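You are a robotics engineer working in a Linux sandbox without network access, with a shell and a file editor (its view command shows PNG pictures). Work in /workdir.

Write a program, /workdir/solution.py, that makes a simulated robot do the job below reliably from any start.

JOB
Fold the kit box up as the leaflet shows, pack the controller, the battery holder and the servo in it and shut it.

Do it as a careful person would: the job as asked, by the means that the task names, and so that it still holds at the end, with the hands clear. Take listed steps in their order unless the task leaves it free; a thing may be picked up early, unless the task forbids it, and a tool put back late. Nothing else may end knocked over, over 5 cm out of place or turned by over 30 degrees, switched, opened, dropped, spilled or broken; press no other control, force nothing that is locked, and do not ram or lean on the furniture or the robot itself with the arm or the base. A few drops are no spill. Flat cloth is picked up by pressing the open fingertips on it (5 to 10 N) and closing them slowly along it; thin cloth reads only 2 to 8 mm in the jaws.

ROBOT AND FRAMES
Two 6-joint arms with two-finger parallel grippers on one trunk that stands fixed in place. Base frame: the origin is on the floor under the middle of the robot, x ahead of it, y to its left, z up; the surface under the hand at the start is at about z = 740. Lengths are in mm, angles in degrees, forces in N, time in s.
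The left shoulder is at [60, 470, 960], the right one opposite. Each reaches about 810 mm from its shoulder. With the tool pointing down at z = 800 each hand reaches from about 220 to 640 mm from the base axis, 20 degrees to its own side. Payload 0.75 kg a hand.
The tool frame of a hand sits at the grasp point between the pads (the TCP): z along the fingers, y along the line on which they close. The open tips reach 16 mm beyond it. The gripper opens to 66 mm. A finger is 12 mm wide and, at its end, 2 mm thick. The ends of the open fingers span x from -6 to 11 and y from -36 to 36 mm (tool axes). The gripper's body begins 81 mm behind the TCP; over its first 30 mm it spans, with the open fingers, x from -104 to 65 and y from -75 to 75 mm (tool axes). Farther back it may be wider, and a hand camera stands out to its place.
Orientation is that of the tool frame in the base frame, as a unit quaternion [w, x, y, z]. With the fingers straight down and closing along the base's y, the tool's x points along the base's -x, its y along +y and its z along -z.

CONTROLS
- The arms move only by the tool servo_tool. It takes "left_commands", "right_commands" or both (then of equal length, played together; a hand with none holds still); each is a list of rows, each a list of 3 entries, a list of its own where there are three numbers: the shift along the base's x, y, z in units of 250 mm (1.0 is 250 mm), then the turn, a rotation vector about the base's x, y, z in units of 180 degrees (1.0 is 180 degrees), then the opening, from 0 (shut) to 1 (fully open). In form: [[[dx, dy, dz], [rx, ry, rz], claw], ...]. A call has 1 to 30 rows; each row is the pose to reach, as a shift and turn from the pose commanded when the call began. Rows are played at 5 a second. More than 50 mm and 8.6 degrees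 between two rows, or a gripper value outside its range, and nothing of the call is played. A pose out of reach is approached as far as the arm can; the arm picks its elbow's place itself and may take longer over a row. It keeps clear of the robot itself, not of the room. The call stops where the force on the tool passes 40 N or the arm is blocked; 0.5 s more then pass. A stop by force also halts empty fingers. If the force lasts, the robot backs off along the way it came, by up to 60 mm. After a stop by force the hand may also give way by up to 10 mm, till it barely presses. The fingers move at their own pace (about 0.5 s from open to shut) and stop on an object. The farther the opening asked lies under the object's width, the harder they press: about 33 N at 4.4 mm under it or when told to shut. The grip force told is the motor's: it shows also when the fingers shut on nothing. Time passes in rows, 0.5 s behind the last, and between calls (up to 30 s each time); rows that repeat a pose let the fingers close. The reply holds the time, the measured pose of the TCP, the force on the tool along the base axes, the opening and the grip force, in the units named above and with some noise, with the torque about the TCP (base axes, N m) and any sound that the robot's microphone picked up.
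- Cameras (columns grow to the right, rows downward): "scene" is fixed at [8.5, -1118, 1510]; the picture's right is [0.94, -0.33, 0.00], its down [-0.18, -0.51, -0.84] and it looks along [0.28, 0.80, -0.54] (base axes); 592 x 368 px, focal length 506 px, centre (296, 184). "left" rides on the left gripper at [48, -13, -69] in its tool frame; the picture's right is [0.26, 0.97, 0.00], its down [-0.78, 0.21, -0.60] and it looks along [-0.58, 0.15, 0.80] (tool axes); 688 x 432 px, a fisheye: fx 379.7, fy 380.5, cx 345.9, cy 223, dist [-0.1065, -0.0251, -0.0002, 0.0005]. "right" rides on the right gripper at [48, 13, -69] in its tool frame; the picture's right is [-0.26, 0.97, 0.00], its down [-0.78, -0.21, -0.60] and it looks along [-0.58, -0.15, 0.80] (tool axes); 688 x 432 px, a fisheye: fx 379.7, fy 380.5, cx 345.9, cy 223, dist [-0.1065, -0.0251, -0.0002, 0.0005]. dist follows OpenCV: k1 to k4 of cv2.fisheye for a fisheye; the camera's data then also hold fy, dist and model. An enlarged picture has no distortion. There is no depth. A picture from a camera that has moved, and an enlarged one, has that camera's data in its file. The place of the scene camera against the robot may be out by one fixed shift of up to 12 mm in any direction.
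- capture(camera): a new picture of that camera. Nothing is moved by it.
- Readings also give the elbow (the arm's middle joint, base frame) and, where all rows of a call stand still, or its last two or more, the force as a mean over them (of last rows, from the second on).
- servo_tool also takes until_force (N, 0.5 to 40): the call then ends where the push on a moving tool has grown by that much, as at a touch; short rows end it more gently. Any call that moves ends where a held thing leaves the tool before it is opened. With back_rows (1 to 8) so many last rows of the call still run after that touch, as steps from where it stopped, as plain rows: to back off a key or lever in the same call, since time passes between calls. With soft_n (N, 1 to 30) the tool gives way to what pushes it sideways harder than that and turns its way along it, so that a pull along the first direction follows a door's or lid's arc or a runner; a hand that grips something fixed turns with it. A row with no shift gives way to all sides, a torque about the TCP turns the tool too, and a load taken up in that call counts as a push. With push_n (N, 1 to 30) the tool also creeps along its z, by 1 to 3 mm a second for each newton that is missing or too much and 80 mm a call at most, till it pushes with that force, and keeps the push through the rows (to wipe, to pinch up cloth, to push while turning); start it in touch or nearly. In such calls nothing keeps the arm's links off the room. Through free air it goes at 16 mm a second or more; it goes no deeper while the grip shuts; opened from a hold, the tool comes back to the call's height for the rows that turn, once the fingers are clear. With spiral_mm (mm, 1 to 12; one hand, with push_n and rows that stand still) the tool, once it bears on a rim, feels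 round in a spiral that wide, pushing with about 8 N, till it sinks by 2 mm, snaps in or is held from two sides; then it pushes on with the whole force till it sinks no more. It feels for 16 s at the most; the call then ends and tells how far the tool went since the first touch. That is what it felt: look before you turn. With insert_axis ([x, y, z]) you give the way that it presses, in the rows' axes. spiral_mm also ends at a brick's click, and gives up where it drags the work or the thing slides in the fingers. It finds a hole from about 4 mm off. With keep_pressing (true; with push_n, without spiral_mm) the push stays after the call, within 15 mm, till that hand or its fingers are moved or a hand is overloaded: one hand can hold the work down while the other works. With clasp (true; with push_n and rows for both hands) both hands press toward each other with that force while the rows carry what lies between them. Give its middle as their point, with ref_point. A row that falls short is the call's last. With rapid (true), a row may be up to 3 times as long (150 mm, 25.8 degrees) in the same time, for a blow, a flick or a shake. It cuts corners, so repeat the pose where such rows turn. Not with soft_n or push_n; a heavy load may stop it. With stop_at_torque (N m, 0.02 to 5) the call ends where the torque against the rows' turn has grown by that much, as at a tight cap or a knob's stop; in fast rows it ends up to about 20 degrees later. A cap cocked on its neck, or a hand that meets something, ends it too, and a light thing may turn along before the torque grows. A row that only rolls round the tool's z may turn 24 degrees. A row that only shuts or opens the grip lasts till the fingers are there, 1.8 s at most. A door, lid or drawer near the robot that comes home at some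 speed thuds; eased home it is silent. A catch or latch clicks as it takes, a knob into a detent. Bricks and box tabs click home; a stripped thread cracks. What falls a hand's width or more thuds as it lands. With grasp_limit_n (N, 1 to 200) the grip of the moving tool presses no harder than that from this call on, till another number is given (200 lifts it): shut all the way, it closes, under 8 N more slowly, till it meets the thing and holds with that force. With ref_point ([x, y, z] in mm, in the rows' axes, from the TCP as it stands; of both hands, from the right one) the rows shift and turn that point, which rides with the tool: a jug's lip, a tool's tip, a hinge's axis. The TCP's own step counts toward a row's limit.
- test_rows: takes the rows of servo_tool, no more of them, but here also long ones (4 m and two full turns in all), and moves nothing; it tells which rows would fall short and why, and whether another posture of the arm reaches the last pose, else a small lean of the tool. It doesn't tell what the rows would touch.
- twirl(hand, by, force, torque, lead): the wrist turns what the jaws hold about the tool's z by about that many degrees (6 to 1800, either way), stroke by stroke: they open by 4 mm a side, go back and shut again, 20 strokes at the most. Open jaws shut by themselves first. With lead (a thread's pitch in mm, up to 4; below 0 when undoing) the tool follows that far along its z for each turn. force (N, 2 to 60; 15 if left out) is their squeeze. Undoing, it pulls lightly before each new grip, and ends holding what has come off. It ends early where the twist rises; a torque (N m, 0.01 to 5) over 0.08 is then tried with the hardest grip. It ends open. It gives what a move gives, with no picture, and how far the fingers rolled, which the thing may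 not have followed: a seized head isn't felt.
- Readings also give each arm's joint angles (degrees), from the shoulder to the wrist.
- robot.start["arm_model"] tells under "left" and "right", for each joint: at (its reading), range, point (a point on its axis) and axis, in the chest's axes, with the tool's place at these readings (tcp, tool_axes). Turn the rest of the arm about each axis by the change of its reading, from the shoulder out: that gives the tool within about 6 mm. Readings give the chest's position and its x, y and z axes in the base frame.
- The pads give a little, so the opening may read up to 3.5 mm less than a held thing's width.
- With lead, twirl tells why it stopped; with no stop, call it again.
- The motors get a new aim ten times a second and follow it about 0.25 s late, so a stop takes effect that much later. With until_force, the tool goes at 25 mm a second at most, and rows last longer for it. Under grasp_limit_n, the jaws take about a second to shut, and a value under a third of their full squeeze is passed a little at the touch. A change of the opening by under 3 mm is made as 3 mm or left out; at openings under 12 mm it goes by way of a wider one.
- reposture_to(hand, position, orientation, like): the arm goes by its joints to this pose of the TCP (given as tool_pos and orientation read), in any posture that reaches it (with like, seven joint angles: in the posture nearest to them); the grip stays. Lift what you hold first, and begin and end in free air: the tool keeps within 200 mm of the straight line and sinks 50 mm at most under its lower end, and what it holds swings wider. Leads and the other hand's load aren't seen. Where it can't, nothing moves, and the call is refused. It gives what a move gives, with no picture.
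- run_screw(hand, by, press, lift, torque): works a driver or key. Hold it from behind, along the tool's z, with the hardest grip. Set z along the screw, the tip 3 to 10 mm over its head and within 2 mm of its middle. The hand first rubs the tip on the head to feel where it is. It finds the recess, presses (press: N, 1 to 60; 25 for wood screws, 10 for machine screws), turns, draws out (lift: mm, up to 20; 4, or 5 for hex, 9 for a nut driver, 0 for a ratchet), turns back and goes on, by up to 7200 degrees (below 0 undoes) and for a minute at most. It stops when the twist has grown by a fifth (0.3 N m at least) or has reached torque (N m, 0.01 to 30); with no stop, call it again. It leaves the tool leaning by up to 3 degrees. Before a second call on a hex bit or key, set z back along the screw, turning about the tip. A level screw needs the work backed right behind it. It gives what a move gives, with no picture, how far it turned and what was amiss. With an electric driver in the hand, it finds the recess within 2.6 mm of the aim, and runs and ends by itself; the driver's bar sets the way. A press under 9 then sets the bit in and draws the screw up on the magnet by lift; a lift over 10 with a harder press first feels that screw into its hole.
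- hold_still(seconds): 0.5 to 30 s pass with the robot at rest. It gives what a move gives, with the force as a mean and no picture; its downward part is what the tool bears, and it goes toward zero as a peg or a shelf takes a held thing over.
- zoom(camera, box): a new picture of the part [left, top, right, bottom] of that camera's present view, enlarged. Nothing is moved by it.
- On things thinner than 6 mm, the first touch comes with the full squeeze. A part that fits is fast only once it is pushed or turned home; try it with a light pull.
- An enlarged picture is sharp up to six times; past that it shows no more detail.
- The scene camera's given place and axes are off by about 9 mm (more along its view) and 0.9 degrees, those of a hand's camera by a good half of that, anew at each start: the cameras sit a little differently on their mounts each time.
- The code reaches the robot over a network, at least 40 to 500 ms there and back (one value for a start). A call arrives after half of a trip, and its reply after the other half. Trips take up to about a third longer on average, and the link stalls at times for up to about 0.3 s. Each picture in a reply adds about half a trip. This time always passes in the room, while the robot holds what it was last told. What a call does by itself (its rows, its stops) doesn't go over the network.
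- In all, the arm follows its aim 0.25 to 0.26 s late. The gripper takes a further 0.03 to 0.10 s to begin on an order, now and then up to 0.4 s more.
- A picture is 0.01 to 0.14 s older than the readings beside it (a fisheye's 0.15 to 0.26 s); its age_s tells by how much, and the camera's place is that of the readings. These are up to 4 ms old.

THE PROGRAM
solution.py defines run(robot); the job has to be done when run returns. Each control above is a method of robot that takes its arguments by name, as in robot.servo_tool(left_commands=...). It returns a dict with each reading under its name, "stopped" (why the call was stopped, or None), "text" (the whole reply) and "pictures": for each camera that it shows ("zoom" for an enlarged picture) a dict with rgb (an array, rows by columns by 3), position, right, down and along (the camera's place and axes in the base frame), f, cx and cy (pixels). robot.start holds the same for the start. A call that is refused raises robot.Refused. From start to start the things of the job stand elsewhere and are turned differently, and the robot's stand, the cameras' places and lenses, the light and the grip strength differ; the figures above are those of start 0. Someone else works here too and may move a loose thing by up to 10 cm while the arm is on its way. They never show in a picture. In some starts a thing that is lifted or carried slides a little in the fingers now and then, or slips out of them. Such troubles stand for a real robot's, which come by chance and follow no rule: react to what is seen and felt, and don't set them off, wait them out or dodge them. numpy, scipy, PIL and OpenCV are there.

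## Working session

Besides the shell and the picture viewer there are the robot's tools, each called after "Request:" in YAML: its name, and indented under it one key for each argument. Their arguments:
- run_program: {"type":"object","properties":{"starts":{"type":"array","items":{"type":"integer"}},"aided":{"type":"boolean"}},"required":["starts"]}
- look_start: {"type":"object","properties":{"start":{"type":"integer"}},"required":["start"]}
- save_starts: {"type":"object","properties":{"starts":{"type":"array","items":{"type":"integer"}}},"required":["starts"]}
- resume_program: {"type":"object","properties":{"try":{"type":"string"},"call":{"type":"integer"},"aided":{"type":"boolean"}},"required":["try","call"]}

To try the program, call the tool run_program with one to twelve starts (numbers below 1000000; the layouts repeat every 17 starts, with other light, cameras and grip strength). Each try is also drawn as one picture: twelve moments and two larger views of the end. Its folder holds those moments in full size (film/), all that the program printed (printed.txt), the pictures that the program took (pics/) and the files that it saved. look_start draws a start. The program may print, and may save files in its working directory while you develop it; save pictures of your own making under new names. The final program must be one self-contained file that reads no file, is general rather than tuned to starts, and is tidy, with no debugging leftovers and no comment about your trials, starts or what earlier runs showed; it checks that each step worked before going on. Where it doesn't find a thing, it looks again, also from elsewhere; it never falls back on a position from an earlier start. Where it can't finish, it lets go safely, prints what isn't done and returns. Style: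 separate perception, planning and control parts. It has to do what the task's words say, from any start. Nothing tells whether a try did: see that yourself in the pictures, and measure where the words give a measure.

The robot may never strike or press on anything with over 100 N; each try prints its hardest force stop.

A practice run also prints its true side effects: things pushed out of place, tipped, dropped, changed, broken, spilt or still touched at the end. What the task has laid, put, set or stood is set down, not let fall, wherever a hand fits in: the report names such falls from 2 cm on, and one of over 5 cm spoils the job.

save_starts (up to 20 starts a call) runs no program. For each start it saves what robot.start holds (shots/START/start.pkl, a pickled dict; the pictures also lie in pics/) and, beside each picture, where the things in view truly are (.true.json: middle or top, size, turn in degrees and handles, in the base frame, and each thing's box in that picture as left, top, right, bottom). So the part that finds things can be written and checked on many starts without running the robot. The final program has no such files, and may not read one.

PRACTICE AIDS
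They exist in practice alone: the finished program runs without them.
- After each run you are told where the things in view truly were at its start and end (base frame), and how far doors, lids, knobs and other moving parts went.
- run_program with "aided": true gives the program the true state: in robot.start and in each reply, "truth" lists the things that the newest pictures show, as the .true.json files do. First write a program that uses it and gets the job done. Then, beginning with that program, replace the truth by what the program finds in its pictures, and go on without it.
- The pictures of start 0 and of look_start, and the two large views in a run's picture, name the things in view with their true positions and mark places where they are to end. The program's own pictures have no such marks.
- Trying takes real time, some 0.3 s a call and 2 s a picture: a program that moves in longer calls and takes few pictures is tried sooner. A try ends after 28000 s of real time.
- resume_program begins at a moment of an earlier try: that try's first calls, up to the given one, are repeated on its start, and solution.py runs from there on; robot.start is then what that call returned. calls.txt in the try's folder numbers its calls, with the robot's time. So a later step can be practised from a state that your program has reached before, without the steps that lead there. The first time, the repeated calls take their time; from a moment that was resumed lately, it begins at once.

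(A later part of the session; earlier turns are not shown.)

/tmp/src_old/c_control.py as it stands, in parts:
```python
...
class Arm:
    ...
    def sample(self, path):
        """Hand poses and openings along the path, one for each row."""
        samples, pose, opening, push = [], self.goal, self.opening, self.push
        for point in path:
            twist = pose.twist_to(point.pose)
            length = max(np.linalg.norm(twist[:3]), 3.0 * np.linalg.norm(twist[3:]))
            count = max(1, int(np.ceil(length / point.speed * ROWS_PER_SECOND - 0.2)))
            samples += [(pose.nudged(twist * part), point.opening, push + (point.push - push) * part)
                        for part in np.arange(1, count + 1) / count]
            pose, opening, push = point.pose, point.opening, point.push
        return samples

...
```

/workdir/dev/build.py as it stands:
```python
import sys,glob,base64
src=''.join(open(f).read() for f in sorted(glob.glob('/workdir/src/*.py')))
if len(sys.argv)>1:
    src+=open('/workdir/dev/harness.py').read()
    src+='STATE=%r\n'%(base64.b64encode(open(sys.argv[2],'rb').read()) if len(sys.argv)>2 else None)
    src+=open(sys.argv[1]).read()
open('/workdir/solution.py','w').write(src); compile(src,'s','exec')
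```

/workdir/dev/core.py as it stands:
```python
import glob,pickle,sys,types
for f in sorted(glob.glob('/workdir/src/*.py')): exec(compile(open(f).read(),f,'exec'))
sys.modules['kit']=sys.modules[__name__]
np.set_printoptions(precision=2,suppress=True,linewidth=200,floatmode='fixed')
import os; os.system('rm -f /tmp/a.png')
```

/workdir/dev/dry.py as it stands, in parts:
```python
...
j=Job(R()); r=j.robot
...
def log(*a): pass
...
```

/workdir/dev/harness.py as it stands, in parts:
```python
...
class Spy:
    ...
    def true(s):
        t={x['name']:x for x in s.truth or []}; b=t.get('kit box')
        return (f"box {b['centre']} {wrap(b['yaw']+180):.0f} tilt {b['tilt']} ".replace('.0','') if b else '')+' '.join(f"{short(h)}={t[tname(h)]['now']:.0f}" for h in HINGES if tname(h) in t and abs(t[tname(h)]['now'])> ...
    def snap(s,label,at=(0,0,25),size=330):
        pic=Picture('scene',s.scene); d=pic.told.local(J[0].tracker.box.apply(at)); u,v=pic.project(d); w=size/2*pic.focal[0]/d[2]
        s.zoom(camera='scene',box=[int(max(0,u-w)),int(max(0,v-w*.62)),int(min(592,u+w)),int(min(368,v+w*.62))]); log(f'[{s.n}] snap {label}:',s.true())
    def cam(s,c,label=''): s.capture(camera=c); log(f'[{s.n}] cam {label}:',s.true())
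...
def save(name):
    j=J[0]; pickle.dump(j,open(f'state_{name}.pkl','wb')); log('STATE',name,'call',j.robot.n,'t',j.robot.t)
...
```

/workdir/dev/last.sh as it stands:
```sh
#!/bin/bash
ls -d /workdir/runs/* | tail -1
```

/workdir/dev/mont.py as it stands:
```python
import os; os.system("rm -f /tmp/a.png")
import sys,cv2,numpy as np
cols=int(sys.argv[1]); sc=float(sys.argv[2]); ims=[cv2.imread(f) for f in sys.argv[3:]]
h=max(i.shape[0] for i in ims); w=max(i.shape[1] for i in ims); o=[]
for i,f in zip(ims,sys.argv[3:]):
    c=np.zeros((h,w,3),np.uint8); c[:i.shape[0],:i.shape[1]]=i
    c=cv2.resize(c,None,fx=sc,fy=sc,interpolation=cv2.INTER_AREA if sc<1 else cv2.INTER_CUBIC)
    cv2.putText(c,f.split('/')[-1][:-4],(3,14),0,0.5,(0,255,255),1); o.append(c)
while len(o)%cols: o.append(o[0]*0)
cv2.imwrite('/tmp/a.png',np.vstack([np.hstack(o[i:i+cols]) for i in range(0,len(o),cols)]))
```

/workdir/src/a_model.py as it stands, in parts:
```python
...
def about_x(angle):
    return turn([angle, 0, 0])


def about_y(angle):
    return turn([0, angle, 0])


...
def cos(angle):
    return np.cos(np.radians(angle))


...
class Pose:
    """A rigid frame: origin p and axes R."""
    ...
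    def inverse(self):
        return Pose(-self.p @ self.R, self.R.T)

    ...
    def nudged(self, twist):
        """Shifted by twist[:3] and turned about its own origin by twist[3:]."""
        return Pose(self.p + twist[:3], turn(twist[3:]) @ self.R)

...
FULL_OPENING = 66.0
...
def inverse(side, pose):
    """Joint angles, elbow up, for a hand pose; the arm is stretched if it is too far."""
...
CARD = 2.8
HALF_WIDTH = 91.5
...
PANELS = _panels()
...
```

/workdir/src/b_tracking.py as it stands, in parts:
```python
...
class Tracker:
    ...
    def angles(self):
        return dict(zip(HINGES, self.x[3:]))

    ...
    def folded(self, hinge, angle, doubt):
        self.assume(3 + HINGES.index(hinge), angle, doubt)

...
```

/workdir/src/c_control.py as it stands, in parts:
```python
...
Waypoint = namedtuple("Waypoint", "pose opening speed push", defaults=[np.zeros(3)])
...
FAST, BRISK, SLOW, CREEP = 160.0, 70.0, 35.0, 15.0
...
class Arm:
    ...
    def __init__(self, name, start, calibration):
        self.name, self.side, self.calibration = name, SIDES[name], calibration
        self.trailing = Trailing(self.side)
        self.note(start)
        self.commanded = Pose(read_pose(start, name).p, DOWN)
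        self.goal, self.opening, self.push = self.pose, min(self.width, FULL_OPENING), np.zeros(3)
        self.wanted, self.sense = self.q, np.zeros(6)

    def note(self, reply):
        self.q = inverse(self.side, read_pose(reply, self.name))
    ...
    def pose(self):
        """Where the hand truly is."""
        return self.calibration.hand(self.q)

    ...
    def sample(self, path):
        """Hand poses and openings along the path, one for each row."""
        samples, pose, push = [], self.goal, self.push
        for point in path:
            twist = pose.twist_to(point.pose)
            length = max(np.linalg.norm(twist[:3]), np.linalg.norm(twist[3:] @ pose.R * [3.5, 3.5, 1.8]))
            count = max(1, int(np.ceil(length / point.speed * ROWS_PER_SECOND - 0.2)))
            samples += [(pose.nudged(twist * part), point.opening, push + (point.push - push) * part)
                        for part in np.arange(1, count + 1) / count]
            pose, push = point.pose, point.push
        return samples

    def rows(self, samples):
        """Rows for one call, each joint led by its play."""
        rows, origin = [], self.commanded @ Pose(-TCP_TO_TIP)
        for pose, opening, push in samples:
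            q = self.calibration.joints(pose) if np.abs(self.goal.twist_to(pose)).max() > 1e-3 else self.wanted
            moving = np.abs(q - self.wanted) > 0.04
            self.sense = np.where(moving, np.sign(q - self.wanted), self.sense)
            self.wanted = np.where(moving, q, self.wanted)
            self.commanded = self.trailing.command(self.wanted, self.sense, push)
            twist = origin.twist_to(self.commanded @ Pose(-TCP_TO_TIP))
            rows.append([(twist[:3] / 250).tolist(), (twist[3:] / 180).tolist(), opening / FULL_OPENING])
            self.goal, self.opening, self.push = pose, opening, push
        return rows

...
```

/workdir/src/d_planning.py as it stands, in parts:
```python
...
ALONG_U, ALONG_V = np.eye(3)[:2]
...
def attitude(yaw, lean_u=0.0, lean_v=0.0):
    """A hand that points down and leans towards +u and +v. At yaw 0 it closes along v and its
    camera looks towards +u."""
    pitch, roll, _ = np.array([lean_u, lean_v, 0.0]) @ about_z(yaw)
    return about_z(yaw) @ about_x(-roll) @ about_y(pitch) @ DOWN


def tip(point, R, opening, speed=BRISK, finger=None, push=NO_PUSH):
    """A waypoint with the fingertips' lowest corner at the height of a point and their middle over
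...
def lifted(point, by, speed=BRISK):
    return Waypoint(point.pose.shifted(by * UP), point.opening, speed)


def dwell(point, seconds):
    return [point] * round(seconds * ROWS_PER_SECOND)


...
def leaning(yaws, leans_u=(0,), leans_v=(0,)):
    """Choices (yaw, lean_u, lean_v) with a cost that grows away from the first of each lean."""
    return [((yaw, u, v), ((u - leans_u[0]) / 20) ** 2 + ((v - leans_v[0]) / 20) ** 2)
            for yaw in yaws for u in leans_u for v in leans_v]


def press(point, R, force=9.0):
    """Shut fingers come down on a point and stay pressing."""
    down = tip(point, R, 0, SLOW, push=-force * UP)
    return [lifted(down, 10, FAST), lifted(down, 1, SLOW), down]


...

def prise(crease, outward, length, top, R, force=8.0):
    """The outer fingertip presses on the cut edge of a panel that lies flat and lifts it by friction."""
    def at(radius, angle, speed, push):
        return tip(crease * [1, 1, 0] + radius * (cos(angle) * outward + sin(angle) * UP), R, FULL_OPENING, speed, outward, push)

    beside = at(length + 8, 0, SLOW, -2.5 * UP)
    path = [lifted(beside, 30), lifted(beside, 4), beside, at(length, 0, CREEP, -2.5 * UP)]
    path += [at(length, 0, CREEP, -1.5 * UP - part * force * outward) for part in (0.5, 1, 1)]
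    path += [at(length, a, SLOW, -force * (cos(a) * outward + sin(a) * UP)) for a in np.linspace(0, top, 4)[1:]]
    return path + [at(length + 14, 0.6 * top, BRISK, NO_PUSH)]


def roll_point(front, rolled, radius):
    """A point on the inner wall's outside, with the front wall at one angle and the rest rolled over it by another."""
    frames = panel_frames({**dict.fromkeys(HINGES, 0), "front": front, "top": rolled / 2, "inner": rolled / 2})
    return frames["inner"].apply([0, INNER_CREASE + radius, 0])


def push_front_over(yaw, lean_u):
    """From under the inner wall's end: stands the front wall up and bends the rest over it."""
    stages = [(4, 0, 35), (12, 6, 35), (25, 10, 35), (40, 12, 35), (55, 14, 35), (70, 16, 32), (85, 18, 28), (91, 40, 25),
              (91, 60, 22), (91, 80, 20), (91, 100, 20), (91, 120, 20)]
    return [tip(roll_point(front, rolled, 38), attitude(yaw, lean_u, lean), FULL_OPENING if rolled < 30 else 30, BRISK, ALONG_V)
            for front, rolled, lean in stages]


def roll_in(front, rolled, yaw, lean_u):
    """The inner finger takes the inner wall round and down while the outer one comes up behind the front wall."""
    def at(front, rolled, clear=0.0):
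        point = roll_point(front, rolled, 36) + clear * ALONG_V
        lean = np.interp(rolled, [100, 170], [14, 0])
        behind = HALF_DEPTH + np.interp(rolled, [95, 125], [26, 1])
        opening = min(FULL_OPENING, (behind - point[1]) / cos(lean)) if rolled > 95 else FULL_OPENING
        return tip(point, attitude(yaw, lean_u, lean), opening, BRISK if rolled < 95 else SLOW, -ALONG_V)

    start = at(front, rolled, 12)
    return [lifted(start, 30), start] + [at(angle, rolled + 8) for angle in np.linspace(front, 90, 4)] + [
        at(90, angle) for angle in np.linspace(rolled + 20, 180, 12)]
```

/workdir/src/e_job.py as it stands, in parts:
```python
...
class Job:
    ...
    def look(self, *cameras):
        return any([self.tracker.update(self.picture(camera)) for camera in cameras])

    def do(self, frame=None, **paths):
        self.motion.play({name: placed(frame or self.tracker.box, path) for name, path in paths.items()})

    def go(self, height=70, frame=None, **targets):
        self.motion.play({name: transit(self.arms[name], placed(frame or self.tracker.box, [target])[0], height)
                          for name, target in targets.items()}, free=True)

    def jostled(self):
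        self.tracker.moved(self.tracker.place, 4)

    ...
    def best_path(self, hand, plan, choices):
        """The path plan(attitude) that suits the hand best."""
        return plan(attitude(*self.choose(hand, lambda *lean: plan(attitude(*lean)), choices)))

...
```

Request:
resume_program:
  try: "027_start14"
  call: 61
  aided: true

```text
start 14: the program ran to its end; ended at 161 s after 11 calls; force stops 0; side effects: kit box is still touched; picture: runs/029_start14/film.png
truly, at the start (base frame, mm): kit box middle [388.0, -5.0, 741.0], turned 162.0 degrees; controller middle [630.0, 164.0, 750.0], turned 20.0 degrees; kit box inside top [388.0, -7.0, 743.0], turned 162.0 degrees; battery holder middle [434.0, 233.0, 750.0], turned -120.0 degrees; servo middle [321.0, 323.0, 750.0], turned 115.0 degrees; kit box back wall middle [354.0, -112.0, 741.0], turned to -0.0 degrees (shut 90.0, open 0.0); kit box right side middle [277.0, 31.0, 741.0], turned to 0.0 degrees (shut 90.0, open 0.0); kit box right back ear middle [243.0, -76.0, 741.0], turned to 0.0 degrees (shut 90.0, open 0.0); kit box front wall middle [422.0, 102.0, 741.0], turned to -0.0 degrees (shut 90.0, open 0.0); kit box left side middle [500.0, -41.0, 741.0], turned to 0.0 degrees (shut 90.0, open 0.0); kit box left back ear middle [466.0, -147.0, 741.0], turned to 0.0 degrees (shut 90.0, open 0.0); kit box right front ear middle [311.0, 138.0, 741.0], turned to -0.0 degrees (shut 90.0, open 0.0); kit box wall top middle [431.0, 130.0, 741.0], turned to -0.0 degrees (shut 90.0, open 0.0); kit box lid middle [321.0, -214.0, 741.0], turned to 0.0 degrees (shut 90.0, open 0.0); kit box inner wall middle [440.0, 157.0, 741.0], turned to -0.0 degrees (shut 90.0, open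 0.0); kit box left front ear middle [534.0, 67.0, 741.0], turned to -0.0 degrees (shut 90.0, open 0.0)
truly, at the end (base frame, mm): kit box middle [405.0, -43.0, 741.0], turned 176.0 degrees; controller middle [630.0, 164.0, 750.0], turned 20.0 degrees; kit box inside top [405.0, -44.0, 743.0], turned 176.0 degrees; battery holder middle [434.0, 233.0, 750.0], turned -120.0 degrees; kit box inner wall middle [416.0, 127.0, 743.0], turned to 0.5 degrees (shut 90.0, open 0.0); kit box wall top middle [414.0, 98.0, 742.0], turned to 0.6 degrees (shut 90.0, open 0.0); kit box front wall middle [412.0, 69.0, 742.0], turned to 0.6 degrees (shut 90.0, open 0.0); kit box back wall middle [398.0, -155.0, 741.0], turned to 0.1 degrees (shut 90.0, open 0.0); kit box left back ear middle [468.0, -136.0, 772.0], turned to 78.0 degrees (shut 90.0, open 0.0); kit box right back ear middle [331.0, -128.0, 771.0], turned to 76.2 degrees (shut 90.0, open 0.0); kit box left side middle [502.0, -49.0, 767.0], turned to 77.9 degrees (shut 90.0, open 0.0); kit box right front ear middle [343.0, 52.0, 772.0], turned to 75.0 degrees (shut 90.0, open 0.0); kit box right side middle [309.0, -36.0, 767.0], turned to 79.9 degrees (shut 90.0, open 0.0); kit box left front ear middle [479.0, 40.0, 773.0], turned to 81.0 degrees (shut 90.0, open 0.0); kit box lid middle [391.0, -262.0, 742.0], turned to -0.1 degrees (shut 90.0, open 0.0); kit box left lid wing middle [497.0, -272.0, 742.0], turned to 0.4 degrees (shut 90.0, open 0.0)
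truly, parts that move: kit box back wall turns from 90 (shut) to 0 (open) degrees: -0 at the start, -0 to 0.1 on the way, 0.1 at the end; kit box right side turns from 90 (shut) to 0 (open) degrees: 0 at the start, 0 to 79.9 on the way, 79.9 at the end; kit box right back ear turns from 90 (shut) to 0 (open) degrees: 0 at the start, 0 to 76.3 on the way, 76.2 at the end; kit box front wall turns from 90 (shut) to 0 (open) degrees: -0 at the start, -0 to 0.6 on the way, 0.6 at the end; kit box left side turns from 90 (shut) to 0 (open) degrees: 0 at the start, 0 to 77.9 on the way, 77.9 at the end; kit box left back ear turns from 90 (shut) to 0 (open) degrees: 0 at the start, 0 to 78 on the way, 78 at the end; kit box right front ear turns from 90 (shut) to 0 (open) degrees: -0 at the start, -0 to 75 on the way, 75 at the end; kit box wall top turns from 90 (shut) to 0 (open) degrees: -0 at the start, -0 to 0.6 on the way, 0.6 at the end
```

```bash
cd /workdir; d=$(sh dev/last.sh); cat $d/moves.txt; cd dev; python3 mont.py 2 0.8 $d/c0*zoom.jpg
```

```text
  62 t154 r~ [ -1 -30  14] e [-0.8  0.2 -1. ] F [-11 -10   7] w0.0 25N
  62 t154 l~ [ -1 179  45] e [-0.8  2.3 -5.3] F [2 0 4] w66.0 0N
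  63 t155 r  [  1 -29   6] e [0.9 0.8 0.5] F [-8 -8 26] w0.0 25N
[64] look l ok 82 0.77 [403.1 -40.1  -3.1] T405,-43,-4 ffe=75?/81
STATE ready call 64 t 155.2
  65 t157 l  [ -1 176  20] e [-0.6 -0.6  0.1] F [-10   6   9] w65.6 0N
down [ -0.6 202.8   1.4] [-9.3  6.6  9.3]
  67 t158 l  [  1 174  20] e [ 1.   5.2 -0.7] F [-17  16  16] w66.0 0N
edge [  0.3 200.7   0.9] [-16.   17.3  16.3]
  69 t160 l  [ -2 167  20] e [-2.2 -1.5 -0.5] F [-14  14   6] w66.0 0N
push [ -2.3 194.    1. ] [-13.6  14.3   5.8]
  71 t161 l  [ -4 161  30] e [-4.1 -7.   2.6] F [12 -7 -8] w66.0 0N
4 [ -4.1 188.   11.3] [11.9 -7.8 -7.9]
```

View /tmp/a.png

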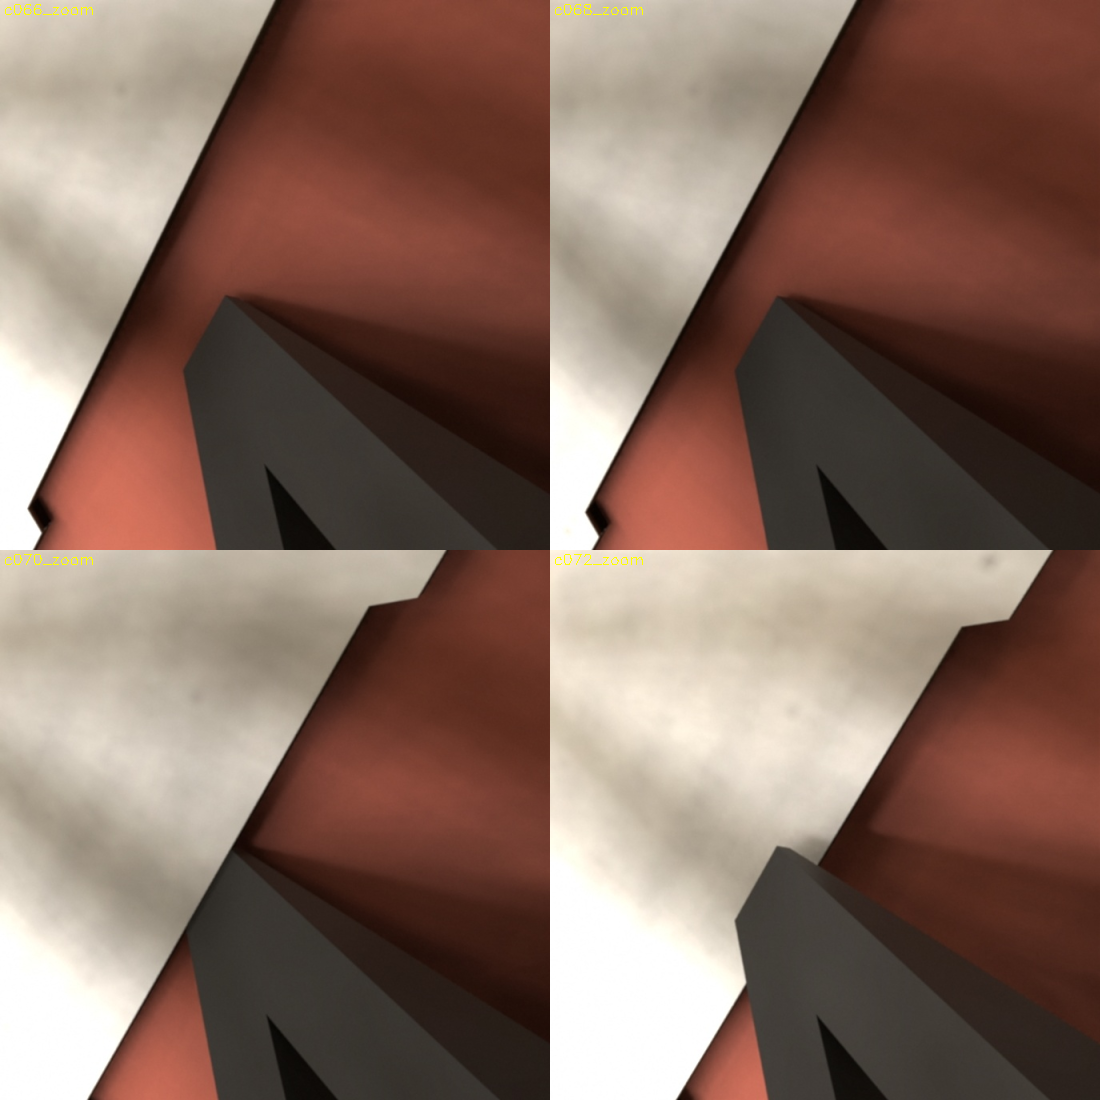

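```bash
cd /workdir
python3 - <<'EOF'
s=open('src/d_planning.py').read()
a=s.index("def prise("); b=s.index("def roll_point")
s=s[:a]+'''def tip_tray(side_angle, top, R):
    """A hand takes the near side and tips the tray up about the back crease and part of the way back."""
    grip = tip((-HALF_WIDTH - 34 * cos(side_angle), 55, 34), about_y(side_angle - 90) @ R, 30, SLOW)
    crease = Pose(PANELS["back"].crease)
    arc = [Waypoint(crease @ Pose(R=about_x(angle)) @ crease.inverse() @ grip.pose, 0, BRISK)
           for angle in (0, *np.linspace(0, top, 6), top, top, *np.linspace(top, 12, 5))]
    loose = arc[-1]._replace(opening=30)
    return [lifted(grip, 35), grip] + dwell(arc[0], 0.4) + arc + dwell(loose, 0.6) + [lifted(loose, 40)]


'''+s[b:]
open('src/d_planning.py','w').write(s)
EOF
cat > dev/exp.py <<'EOF'
def exp(j,r):
    p=j.best_path('left',partial(tip_tray,j.tracker.angles['near side'],45),leaning((90,-90),(0,),(25,15)))
    j.go(left=p[0]); j.do(left=p[:-9]); r.snap('tipped',(0,60,45),400); j.do(left=p[-9:]); log(r.true())
    p=push_front_over(0,0)
    beside=tip((0,208,3),p[0].pose.R,66,BRISK,ALONG_V)
    j.go(110,left=lifted(beside,60)); j.do(left=[beside,p[0]]); r.snap('under',(0,130,25),300)
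    hold = press((0, -30, CARD), attitude(-80, 0, -30),12)
    j.go(40,right=lifted(hold[0],10)); j.do(right=hold); j.jostled(); j.tracker.folded('back',8,6)
    for h in ('front','top','inner'): j.tracker.folded(h,3,4)
    j.look('left'); save('under')
    j.do(left=p[1:7]); log(r.true())
    j.do(left=p[7:]); r.cam('left','over')
    j.do(left=[p[-3],p[-5],lifted(p[5],25),lifted(p[3],45)]); 
    for h,a in (('front',45),('top',30),('inner',30)): j.tracker.folded(h,a,10)
    j.look('left'); r.snap('rest',(0,110,25),260)
    save('over')
EOF
cd dev; python3 dry.py "
at((403,-39,-3),fs=80,ns=80,ffe=80,nfe=75,fbe=78,nbe=75)
hold = press((0, -115, CARD), attitude(-75, 0, -10)); j.go(right=hold[-1],left=tip((40,80,76),attitude(0),66))
save=log
$(cat exp.py)
exp(j,r)
"; cd ..; python3 dev/build.py dev/exp.py runs/027_start14/state_front_ears.pkl
```

```text
3s <module>:3 | l 586 | r 546
      chose [90  0 25]
6s exp:7 | l 558 q5=24
12s exp:7 | l 630 q5=19 q6=152
16s exp:7 | l 630 q6=152
18s exp:10 | l 471
20s exp:10 | l 428
23s exp:12 | r 446
24s exp:12 | r 447 BOX near back ear 18
27s exp:15 | l 507 HANDS 43
29s exp:16 | l 539 HANDS 24
33s exp:17 | l 539 HANDS 26
```

```bash
cd /workdir; python3 - <<'EOF'
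s=open('src/d_planning.py').read()
s=s.replace("""    crease = Pose(PANELS["back"].crease)
    arc = [Waypoint(crease @ Pose(R=about_x(angle)) @ crease.inverse() @ grip.pose, 0, BRISK)
""","""    crease = PANELS["back"].crease
    arc = [Waypoint(Pose(crease + about_x(angle) @ (grip.pose.p - crease), grip.pose.R), 0, BRISK)
""")
open('src/d_planning.py','w').write(s)
EOF
cat > dev/dr.sh <<'EOF'
# dry run of exp.py after the set-up code $1
cd /workdir/dev; python3 dry.py "
$1
save=log
$(cat exp.py)
exp(j,r)
"
EOF
sh dev/dr.sh "at((403,-39,-3),fs=80,ns=80,ffe=80,nfe=75,fbe=78,nbe=75); hold = press((0, -115, CARD), attitude(-75, 0, -10)); j.go(right=hold[-1],left=tip((40,80,76),attitude(0),66))" | head -5; python3 dev/build.py dev/exp.py runs/027_start14/state_front_ears.pkl
```

```text
3s <module>:2 | l 586 | r 546
      chose [90  0 15]
6s exp:6 | l 561
11s exp:6 | l 516 q6=152
15s exp:6 | l 516 q6=152
```

Request:
resume_program:
  try: "027_start14"
  call: 61
  aided: true

```text
start 14: the program ran to its end; ended at 183 s after 16 calls; force stops 0; side effects: kit box is still touched; picture: runs/030_start14/film.png
truly, at the start (base frame, mm): kit box middle [388.0, -5.0, 741.0], turned 162.0 degrees; controller middle [630.0, 164.0, 750.0], turned 20.0 degrees; kit box inside top [388.0, -7.0, 743.0], turned 162.0 degrees; battery holder middle [434.0, 233.0, 750.0], turned -120.0 degrees; servo middle [321.0, 323.0, 750.0], turned 115.0 degrees; kit box back wall middle [354.0, -112.0, 741.0], turned to -0.0 degrees (shut 90.0, open 0.0); kit box right side middle [277.0, 31.0, 741.0], turned to 0.0 degrees (shut 90.0, open 0.0); kit box right back ear middle [243.0, -76.0, 741.0], turned to 0.0 degrees (shut 90.0, open 0.0); kit box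 front wall middle [422.0, 102.0, 741.0], turned to -0.0 degrees (shut 90.0, open 0.0); kit box left side middle [500.0, -41.0, 741.0], turned to 0.0 degrees (shut 90.0, open 0.0); kit box left back ear middle [466.0, -147.0, 741.0], turned to 0.0 degrees (shut 90.0, open 0.0); kit box right front ear middle [311.0, 138.0, 741.0], turned to -0.0 degrees (shut 90.0, open 0.0); kit box wall top middle [431.0, 130.0, 741.0], turned to -0.0 degrees (shut 90.0, open 0.0); kit box lid middle [321.0, -214.0, 741.0], turned to 0.0 degrees (shut 90.0, open 0.0); kit box inner wall middle [440.0, 157.0, 741.0], turned to -0.0 degrees (shut 90.0, open 0.0); kit box left front ear middle [534.0, 67.0, 741.0], turned to -0.0 degrees (shut 90.0, open 0.0)
truly, at the end (base frame, mm): kit box middle [405.0, -42.0, 741.0], turned 177.0 degrees; controller middle [630.0, 164.0, 750.0], turned 20.0 degrees; kit box inside top [405.0, -44.0, 743.0], turned 177.0 degrees; battery holder middle [434.0, 233.0, 750.0], turned -120.0 degrees; kit box back wall middle [399.0, -154.0, 746.0], turned to 10.3 degrees (shut 90.0, open 0.0); kit box left back ear middle [470.0, -136.0, 772.0], turned to 77.4 degrees (shut 90.0, open 0.0); kit box right back ear middle [330.0, -128.0, 772.0], turned to 75.8 degrees (shut 90.0, open 0.0); kit box inner wall middle [414.0, 107.0, 796.0], turned to 0.2 degrees (shut 90.0, open 0.0); kit box left side middle [502.0, -48.0, 767.0], turned to 77.8 degrees (shut 90.0, open 0.0); kit box right side middle [308.0, -37.0, 766.0], turned to 77.0 degrees (shut 90.0, open 0.0); kit box wall top middle [413.0, 85.0, 777.0], turned to -0.1 degrees (shut 90.0, open 0.0); kit box front wall middle [412.0, 64.0, 758.0], turned to 40.6 degrees (shut 90.0, open 0.0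); kit box left front ear middle [479.0, 41.0, 773.0], turned to 81.0 degrees (shut 90.0, open 0.0); kit box right front ear middle [341.0, 52.0, 773.0], turned to 75.1 degrees (shut 90.0, open 0.0); kit box lid middle [392.0, -259.0, 763.0], turned to -1.3 degrees (shut 90.0, open 0.0); kit box left lid wing middle [499.0, -269.0, 764.0], turned to 0.4 degrees (shut 90.0, open 0.0)
truly, parts that move: kit box back wall turns from 90 (shut) to 0 (open) degrees: -0 at the start, -0 to 38.4 on the way, 10.3 at the end; kit box right side turns from 90 (shut) to 0 (open) degrees: 0 at the start, 0 to 83.9 on the way, 77 at the end; kit box right back ear turns from 90 (shut) to 0 (open) degrees: 0 at the start, 0 to 78.5 on the way, 75.8 at the end; kit box front wall turns from 90 (shut) to 0 (open) degrees: -0 at the start, -0 to 86.4 on the way, 40.6 at the end; kit box left side turns from 90 (shut) to 0 (open) degrees: 0 at the start, 0 to 77.9 on the way, 77.8 at the end; kit box left back ear turns from 90 (shut) to 0 (open) degrees: 0 at the start, 0 to 78 on the way, 77.4 at the end; kit box right front ear turns from 90 (shut) to 0 (open) degrees: -0 at the start, -0 to 88.6 on the way, 75.1 at the end; kit box wall top turns from 90 (shut) to 0 (open) degrees: -0 at the start, -0.1 to 7.5 on the way, -0.1 at the end
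```

```bash
cd /workdir; d=$(sh dev/last.sh); cat $d/moves.txt; cd dev; python3 mont.py 2 0.8 $d/c0*.jpg
```

```text
  62 t154 l~ [-100   57   68] e [-2.9  1.6 -4.6] F [  8 -12  -6] w30.0 0N
  63 t160 l  [-95  -4 118] e [ 2.4  8.5 -9. ] F [-9 23 -2] w2.6 32N
[64] snap tipped: box [404, -61, 795] -4 tilt 38 back=38 fs=78 fbe=77 ns=84 nfe=74 nbe=78
  65 t164 l  [-97  44 105] e [-0.1  0.1 -2. ] F [-3  3 -8] w30.4 0N
box [405, -44, 755] -4 tilt 9 back=9 fs=78 fbe=77 ns=81 nfe=74 nbe=76
  66 t166 l~ [  0 180  79] e [ 0.3 -0.6 -3.9] F [ 3 -3  6] w66.0 0N
  67 t168 l  [  2 157  28] e [1.6 1.6 1.4] F [-11   8   6] w66.0 0N
[68] snap under: box [405, -44, 755] -4 tilt 9 back=9 ffe=81 fbe=77 ns=81 nfe=74 nbe=76
  69 t171 r~ [ -1 -31  23] e [-1.3 -1.1 -2.5] F [-10  -9   6] w0.0 25N
  70 t172 r  [  1 -29   6] e [0.5 0.6 0.5] F [-13 -14  24] w0.0 25N
[71] look l ok 75 0.69 [403.1 -41.2  -3.2] T405,-43,-4 front=7/7 top=4/4 inner=4/3 back=10/10 ffe=80/81
STATE under call 71 t 172.3
  72 t176 l  [  1  57 115] e [1.5 2.9 1.9] F [-15  16  -1] w66.0 0N
box [405, -43, 741] -4 tilt 0 front=86 top=8 inner=6 back=10 fs=78 ffe=89 fbe=77 ns=77 nfe=89 nbe=76
  73 t178 l  [ 2 31 47] e [ 1.8 -1.6  4.1] F [ 4 -6  5] w30.0 0N
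[74] cam over: box [405, -43, 741] -4 tilt 0 front=41 back=10 fs=78 ffe=81 fbe=77 ns=77 nfe=75 nbe=76
  75 t181 l  [  2 128 135] e [ 1.6 -0.1  1. ] F [ 15 -11  -4] w66.0 0N
[76] look l ok 133 0.77 [404.1 -38.9  -2.8] T405,-42,-3 front=39/41 top=2?/-0 inner=2?/0 ns=81/77
[77] snap rest: box [405, -42, 741] -3 tilt 0 front=41 back=10 fs=78 ffe=81 fbe=77 ns=77 nfe=75 nbe=76
STATE over call 77 t 181.2
```

View /tmp/a.png

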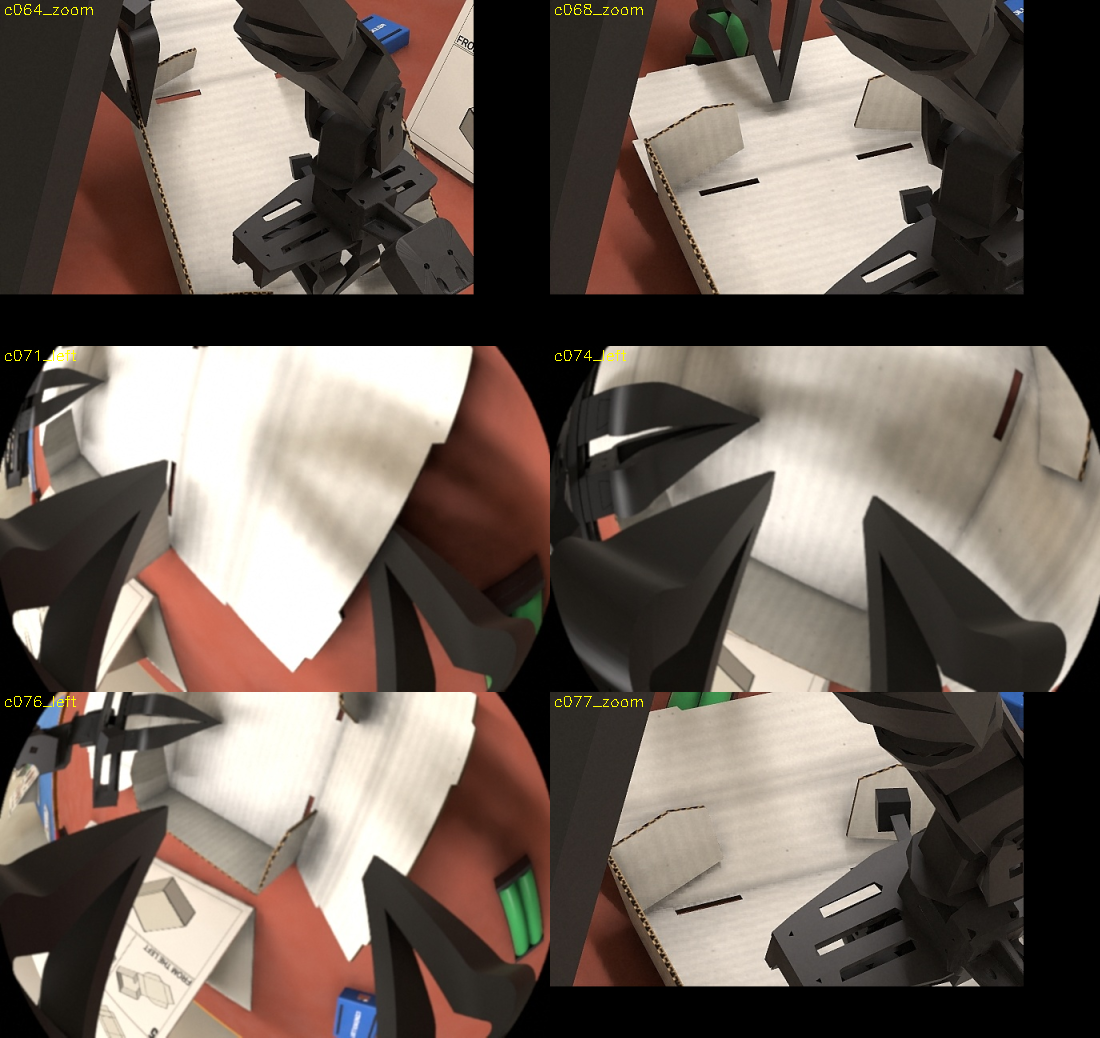

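```bash
cd /workdir; python3 - <<'EOF'
s=open('src/c_control.py').read()
s=s.replace("""        samples, pose, push = [], self.goal, self.push
""","""        samples, pose, opening, push = [], self.goal, self.opening, self.push
""")
s=s.replace("""            samples += [(pose.nudged(twist * part), point.opening, push + (point.push - push) * part)
                        for part in np.arange(1, count + 1) / count]
            pose, push = point.pose, point.push
""","""            samples += [(pose.nudged(twist * part), opening + (point.opening - opening) * part, push + (point.push - push) * part)
                        for part in np.arange(1, count + 1) / count]
            pose, opening, push = point.pose, point.opening, point.push
""")
s=s.replace("""            rows.append([(twist[:3] / 250).tolist(), (twist[3:] / 180).tolist(), opening / FULL_OPENING])
""","""            if abs(opening - self.jaws) > 3 or not 0 < opening < FULL_OPENING:
                self.jaws = float(np.clip(opening, 0, FULL_OPENING))
            rows.append([(twist[:3] / 250).tolist(), (twist[3:] / 180).tolist(), self.jaws / FULL_OPENING])
""")
s=s.replace("""        self.wanted, self.sense = self.q, np.zeros(6)

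    def note""","""        self.wanted, self.sense, self.jaws = self.q, np.zeros(6), self.opening

    def note""")
open('src/c_control.py','w').write(s)
s=open('src/d_planning.py').read()
a=s.index("    stages = [(4, 0, 35)"); b=s.index("def roll_in")
s=s[:a]+'''    stages = [(4, 0, 35), (12, 6, 35), (25, 10, 35), (40, 12, 35), (55, 14, 35), (70, 16, 32), (85, 20, 28), (90, 40, 25),
              (90, 60, 22), (90, 80, 20), (90, 100, 20), (90, 120, 20)]
    return [tip(roll_point(front, rolled, np.interp(front, [4, 55], [38, 32])), attitude(yaw, lean_u, lean),
                np.interp(front, [12, 85], [FULL_OPENING, 30]), BRISK, ALONG_V) for front, rolled, lean in stages]


'''+s[b:]
open('src/d_planning.py','w').write(s)
EOF
cat > dev/exp.py <<'EOF'
def exp(j,r):
    for a in j.arms.values(): a.jaws=a.opening
    p=push_front_over(0,0)
    j.do(left=p[1:9]); log(r.true())
    j.do(left=p[9:]); r.cam('left','over')
    j.do(left=[p[-3],p[-5],lifted(p[5],25),lifted(p[3],45)._replace(opening=66)]); 
    for h,a in (('front',45),('top',30),('inner',30)): j.tracker.folded(h,a,10)
    j.look('left'); r.snap('rest',(0,110,45),260)
    save('over')
    A=j.tracker.angles
    p=roll_in(A['front'],A['top']+A['inner'],0,0)
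    j.do(left=p[:6]); log(r.true())
    j.do(left=p[6:10]); r.cam('left')
    j.do(left=p[10:13]); r.cam('left')
    j.do(left=p[13:]); r.cam('left'); r.snap('in',(0,80,35),260)
EOF
python3 dev/build.py dev/exp.py runs/030_start14/state_under.pkl
```

```text
(no output)
```

Request:
resume_program:
  try: "030_start14"
  call: 71
  aided: true

```text
start 14: the program ran to its end; ended at 192 s after 12 calls; force stops 1, the hardest at 40 N; side effects: kit box is still touched; kit box roll is still touched; kit box inner is still touched; picture: runs/031_start14/film.png
truly, at the start (base frame, mm): kit box middle [388.0, -5.0, 741.0], turned 162.0 degrees; controller middle [630.0, 164.0, 750.0], turned 20.0 degrees; kit box inside top [388.0, -7.0, 743.0], turned 162.0 degrees; battery holder middle [434.0, 233.0, 750.0], turned -120.0 degrees; servo middle [321.0, 323.0, 750.0], turned 115.0 degrees; kit box back wall middle [354.0, -112.0, 741.0], turned to -0.0 degrees (shut 90.0, open 0.0); kit box right side middle [277.0, 31.0, 741.0], turned to 0.0 degrees (shut 90.0, open 0.0); kit box right back ear middle [243.0, -76.0, 741.0], turned to 0.0 degrees (shut 90.0, open 0.0); kit box front wall middle [422.0, 102.0, 741.0], turned to -0.0 degrees (shut 90.0, open 0.0); kit box left side middle [500.0, -41.0, 741.0], turned to 0.0 degrees (shut 90.0, open 0.0); kit box left back ear middle [466.0, -147.0, 741.0], turned to 0.0 degrees (shut 90.0, open 0.0); kit box right front ear middle [311.0, 138.0, 741.0], turned to -0.0 degrees (shut 90.0, open 0.0); kit box wall top middle [431.0, 130.0, 741.0], turned to -0.0 degrees (shut 90.0, open 0.0); kit box lid middle [321.0, -214.0, 741.0], turned to 0.0 degrees (shut 90.0, open 0.0);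 kit box inner wall middle [440.0, 157.0, 741.0], turned to -0.0 degrees (shut 90.0, open 0.0); kit box left front ear middle [534.0, 67.0, 741.0], turned to -0.0 degrees (shut 90.0, open 0.0)
truly, at the end (base frame, mm): kit box middle [406.0, -43.0, 741.0], turned 177.0 degrees; controller middle [630.0, 164.0, 750.0], turned 20.0 degrees; kit box inside top [406.0, -44.0, 743.0], turned 177.0 degrees; battery holder middle [434.0, 233.0, 750.0], turned -120.0 degrees; kit box inner wall middle [410.0, 21.0, 821.0], turned to -14.4 degrees (shut 90.0, open 0.0); kit box wall top middle [410.0, 28.0, 794.0], turned to 13.1 degrees (shut 90.0, open 0.0); kit box front wall middle [411.0, 37.0, 766.0], turned to 105.6 degrees (shut 90.0, open 0.0); kit box back wall middle [399.0, -154.0, 746.0], turned to 10.3 degrees (shut 90.0, open 0.0); kit box left front ear middle [496.0, 11.0, 771.0], turned to 147.5 degrees (shut 90.0, open 0.0); kit box left back ear middle [476.0, -136.0, 776.0], turned to 77.4 degrees (shut 90.0, open 0.0); kit box right back ear middle [325.0, -128.0, 776.0], turned to 75.8 degrees (shut 90.0, open 0.0); kit box right front ear middle [323.0, 21.0, 771.0], turned to 147.7 degrees (shut 90.0, open 0.0); kit box left side middle [507.0, -49.0, 765.0], turned to 67.7 degrees (shut 90.0, open 0.0); kit box right side middle [305.0, -37.0, 765.0], turned to 67.7 degrees (shut 90.0, open 0.0); kit box lid middle [393.0, -260.0, 763.0], turned to -1.3 degrees (shut 90.0, open 0.0); kit box left lid wing middle [500.0, -269.0, 764.0], turned to 0.4 degrees (shut 90.0, open 0.0)
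truly, parts that move: kit box back wall turns from 90 (shut) to 0 (open) degrees: -0 at the start, -0 to 38.4 on the way, 10.3 at the end; kit box right side turns from 90 (shut) to 0 (open) degrees: 0 at the start, 0 to 83.9 on the way, 67.7 at the end; kit box right back ear turns from 90 (shut) to 0 (open) degrees: 0 at the start, 0 to 78.5 on the way, 75.8 at the end; kit box front wall turns from 90 (shut) to 0 (open) degrees: -0 at the start, -0 to 105.6 on the way, 105.6 at the end; kit box left side turns from 90 (shut) to 0 (open) degrees: 0 at the start, 0 to 80.9 on the way, 67.7 at the end; kit box left back ear turns from 90 (shut) to 0 (open) degrees: 0 at the start, 0 to 78 on the way, 77.4 at the end; kit box right front ear turns from 90 (shut) to 0 (open) degrees: -0 at the start, -0 to 148 on the way, 147.7 at the end; kit box wall top turns from 90 (shut) to 0 (open) degrees: -0 at the start, -0 to 53.6 on the way, 13.1 at the end
```

```bash
cd /workdir; d=$(sh dev/last.sh); cat $d/moves.txt; cd dev; python3 mont.py 3 0.65 $d/c0*.jpg
```

```text
  72 t176 l  [ 4 44 87] e [3.5 1.7 4.5] F [-15  18   3] w30.4 1N
box [405, -43, 741] -4 tilt 0 front=95 top=28 inner=13 back=10 fs=78 ffe=114 fbe=77 ns=77 nfe=112 nbe=76
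  73 t178 l  [ 4 33 67] e [ 3.5 -4.9 20. ] F [ 2 -2 18] w30.0 0N
[74] cam over: box [405, -43, 741] -4 tilt 0 front=94 top=54 inner=24 back=10 fs=80 ffe=113 fbe=77 ns=80 nfe=113 nbe=76
  75 t181 l  [  1 131 127] e [ 1.  -0.2  0.9] F [ 16 -10  -3] w66.0 0N
[76] look l FAIL 79 0.54 [403.1 -41.2  -3.2] T405,-43,-3 front=45?/49 top=30?/26 inner=30?/9 nfe=74/79
[77] snap rest: box [405, -43, 741] -3 tilt 0 front=49 top=26 inner=9 back=10 fs=81 ffe=81 fbe=77 ns=81 nfe=79 nbe=76
STATE over call 77 t 180.7
  78 t186 l  [ 3 85 68] e [3.2 3.5 2.7] F [-14  16   2] w66.0 0N
box [406, -42, 741] -3 tilt 0 front=59 top=29 inner=10 back=10 fs=80 ffe=82 fbe=77 ns=80 nfe=82 nbe=76
  79 t188 l  [ 5 69 63] e [ 4.8 -5.3 22.4] F [-15  16  19] w56.9 0N
[80] cam : box [406, -42, 741] -3 tilt 0 front=81 top=32 inner=9 back=10 fs=80 ffe=88 fbe=77 ns=79 nfe=87 nbe=76
  !! 81 stopped in row 3 (left hand): the held thing left the tool; the commanded pose is now the measured one []
  81 t190 l  [ 5 62 59] e [ 4.5 -8.5 29.9] F [ 5 -7  5] w32.8 5N
[82] cam : box [406, -42, 741] -3 tilt 0 front=100 top=29 inner=-4 back=10 fs=72 ffe=132 fbe=77 ns=76 nfe=145 nbe=76
  !! 83 stopped in row 4 (left hand): the force on the tool passed its limit at 40 N (the readings are from after the  []
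  83 t192 l  [ 5 67 56] e [0. 0. 0.] F [ 6 -6  6] w14.5 6N
line 1254, in exp
    j.do(left=p[13:]); r.cam('left'); r.snap('in',(0,80,35),260)
    ~~~~^^^^^^^^^^^^^
  File "solution.py", line 1058, in do
    self.motion.play({name: placed(frame or self.tracker.box, path) for name, path in paths.items()})
    ~~~~~~~~~~~~~~~~^^^^^^^^^^^^^^^^^^^^^^^^^^^^^^^^^^^^^^^^^^^^^^^^^^^^^^^^^^^^^^^^^^^^^^^^^^^^^^^^^
  File "solution.py", line 1220, in _p
    try: return _play(s,paths,free,**o)
                ~~~~~^^^^^^^^^^^^^^^^^^
  File "solution.py", line 845, in play
    done += self.carry_on(reply["stopped"], samples, count) if reply["stopped"] else size
            ~~~~~~~~~~~~~^^^^^^^^^^^^^^^^^^^^^^^^^^^^^^^^^^
  File "solution.py", line 860, in carry_on
    raise Stopped(reason)
kit.Stopped: stopped in row 4 (left hand): the force on the tool passed its limit at 40 N (the readings are from after the stop); the commanded pose is now the measured one
```

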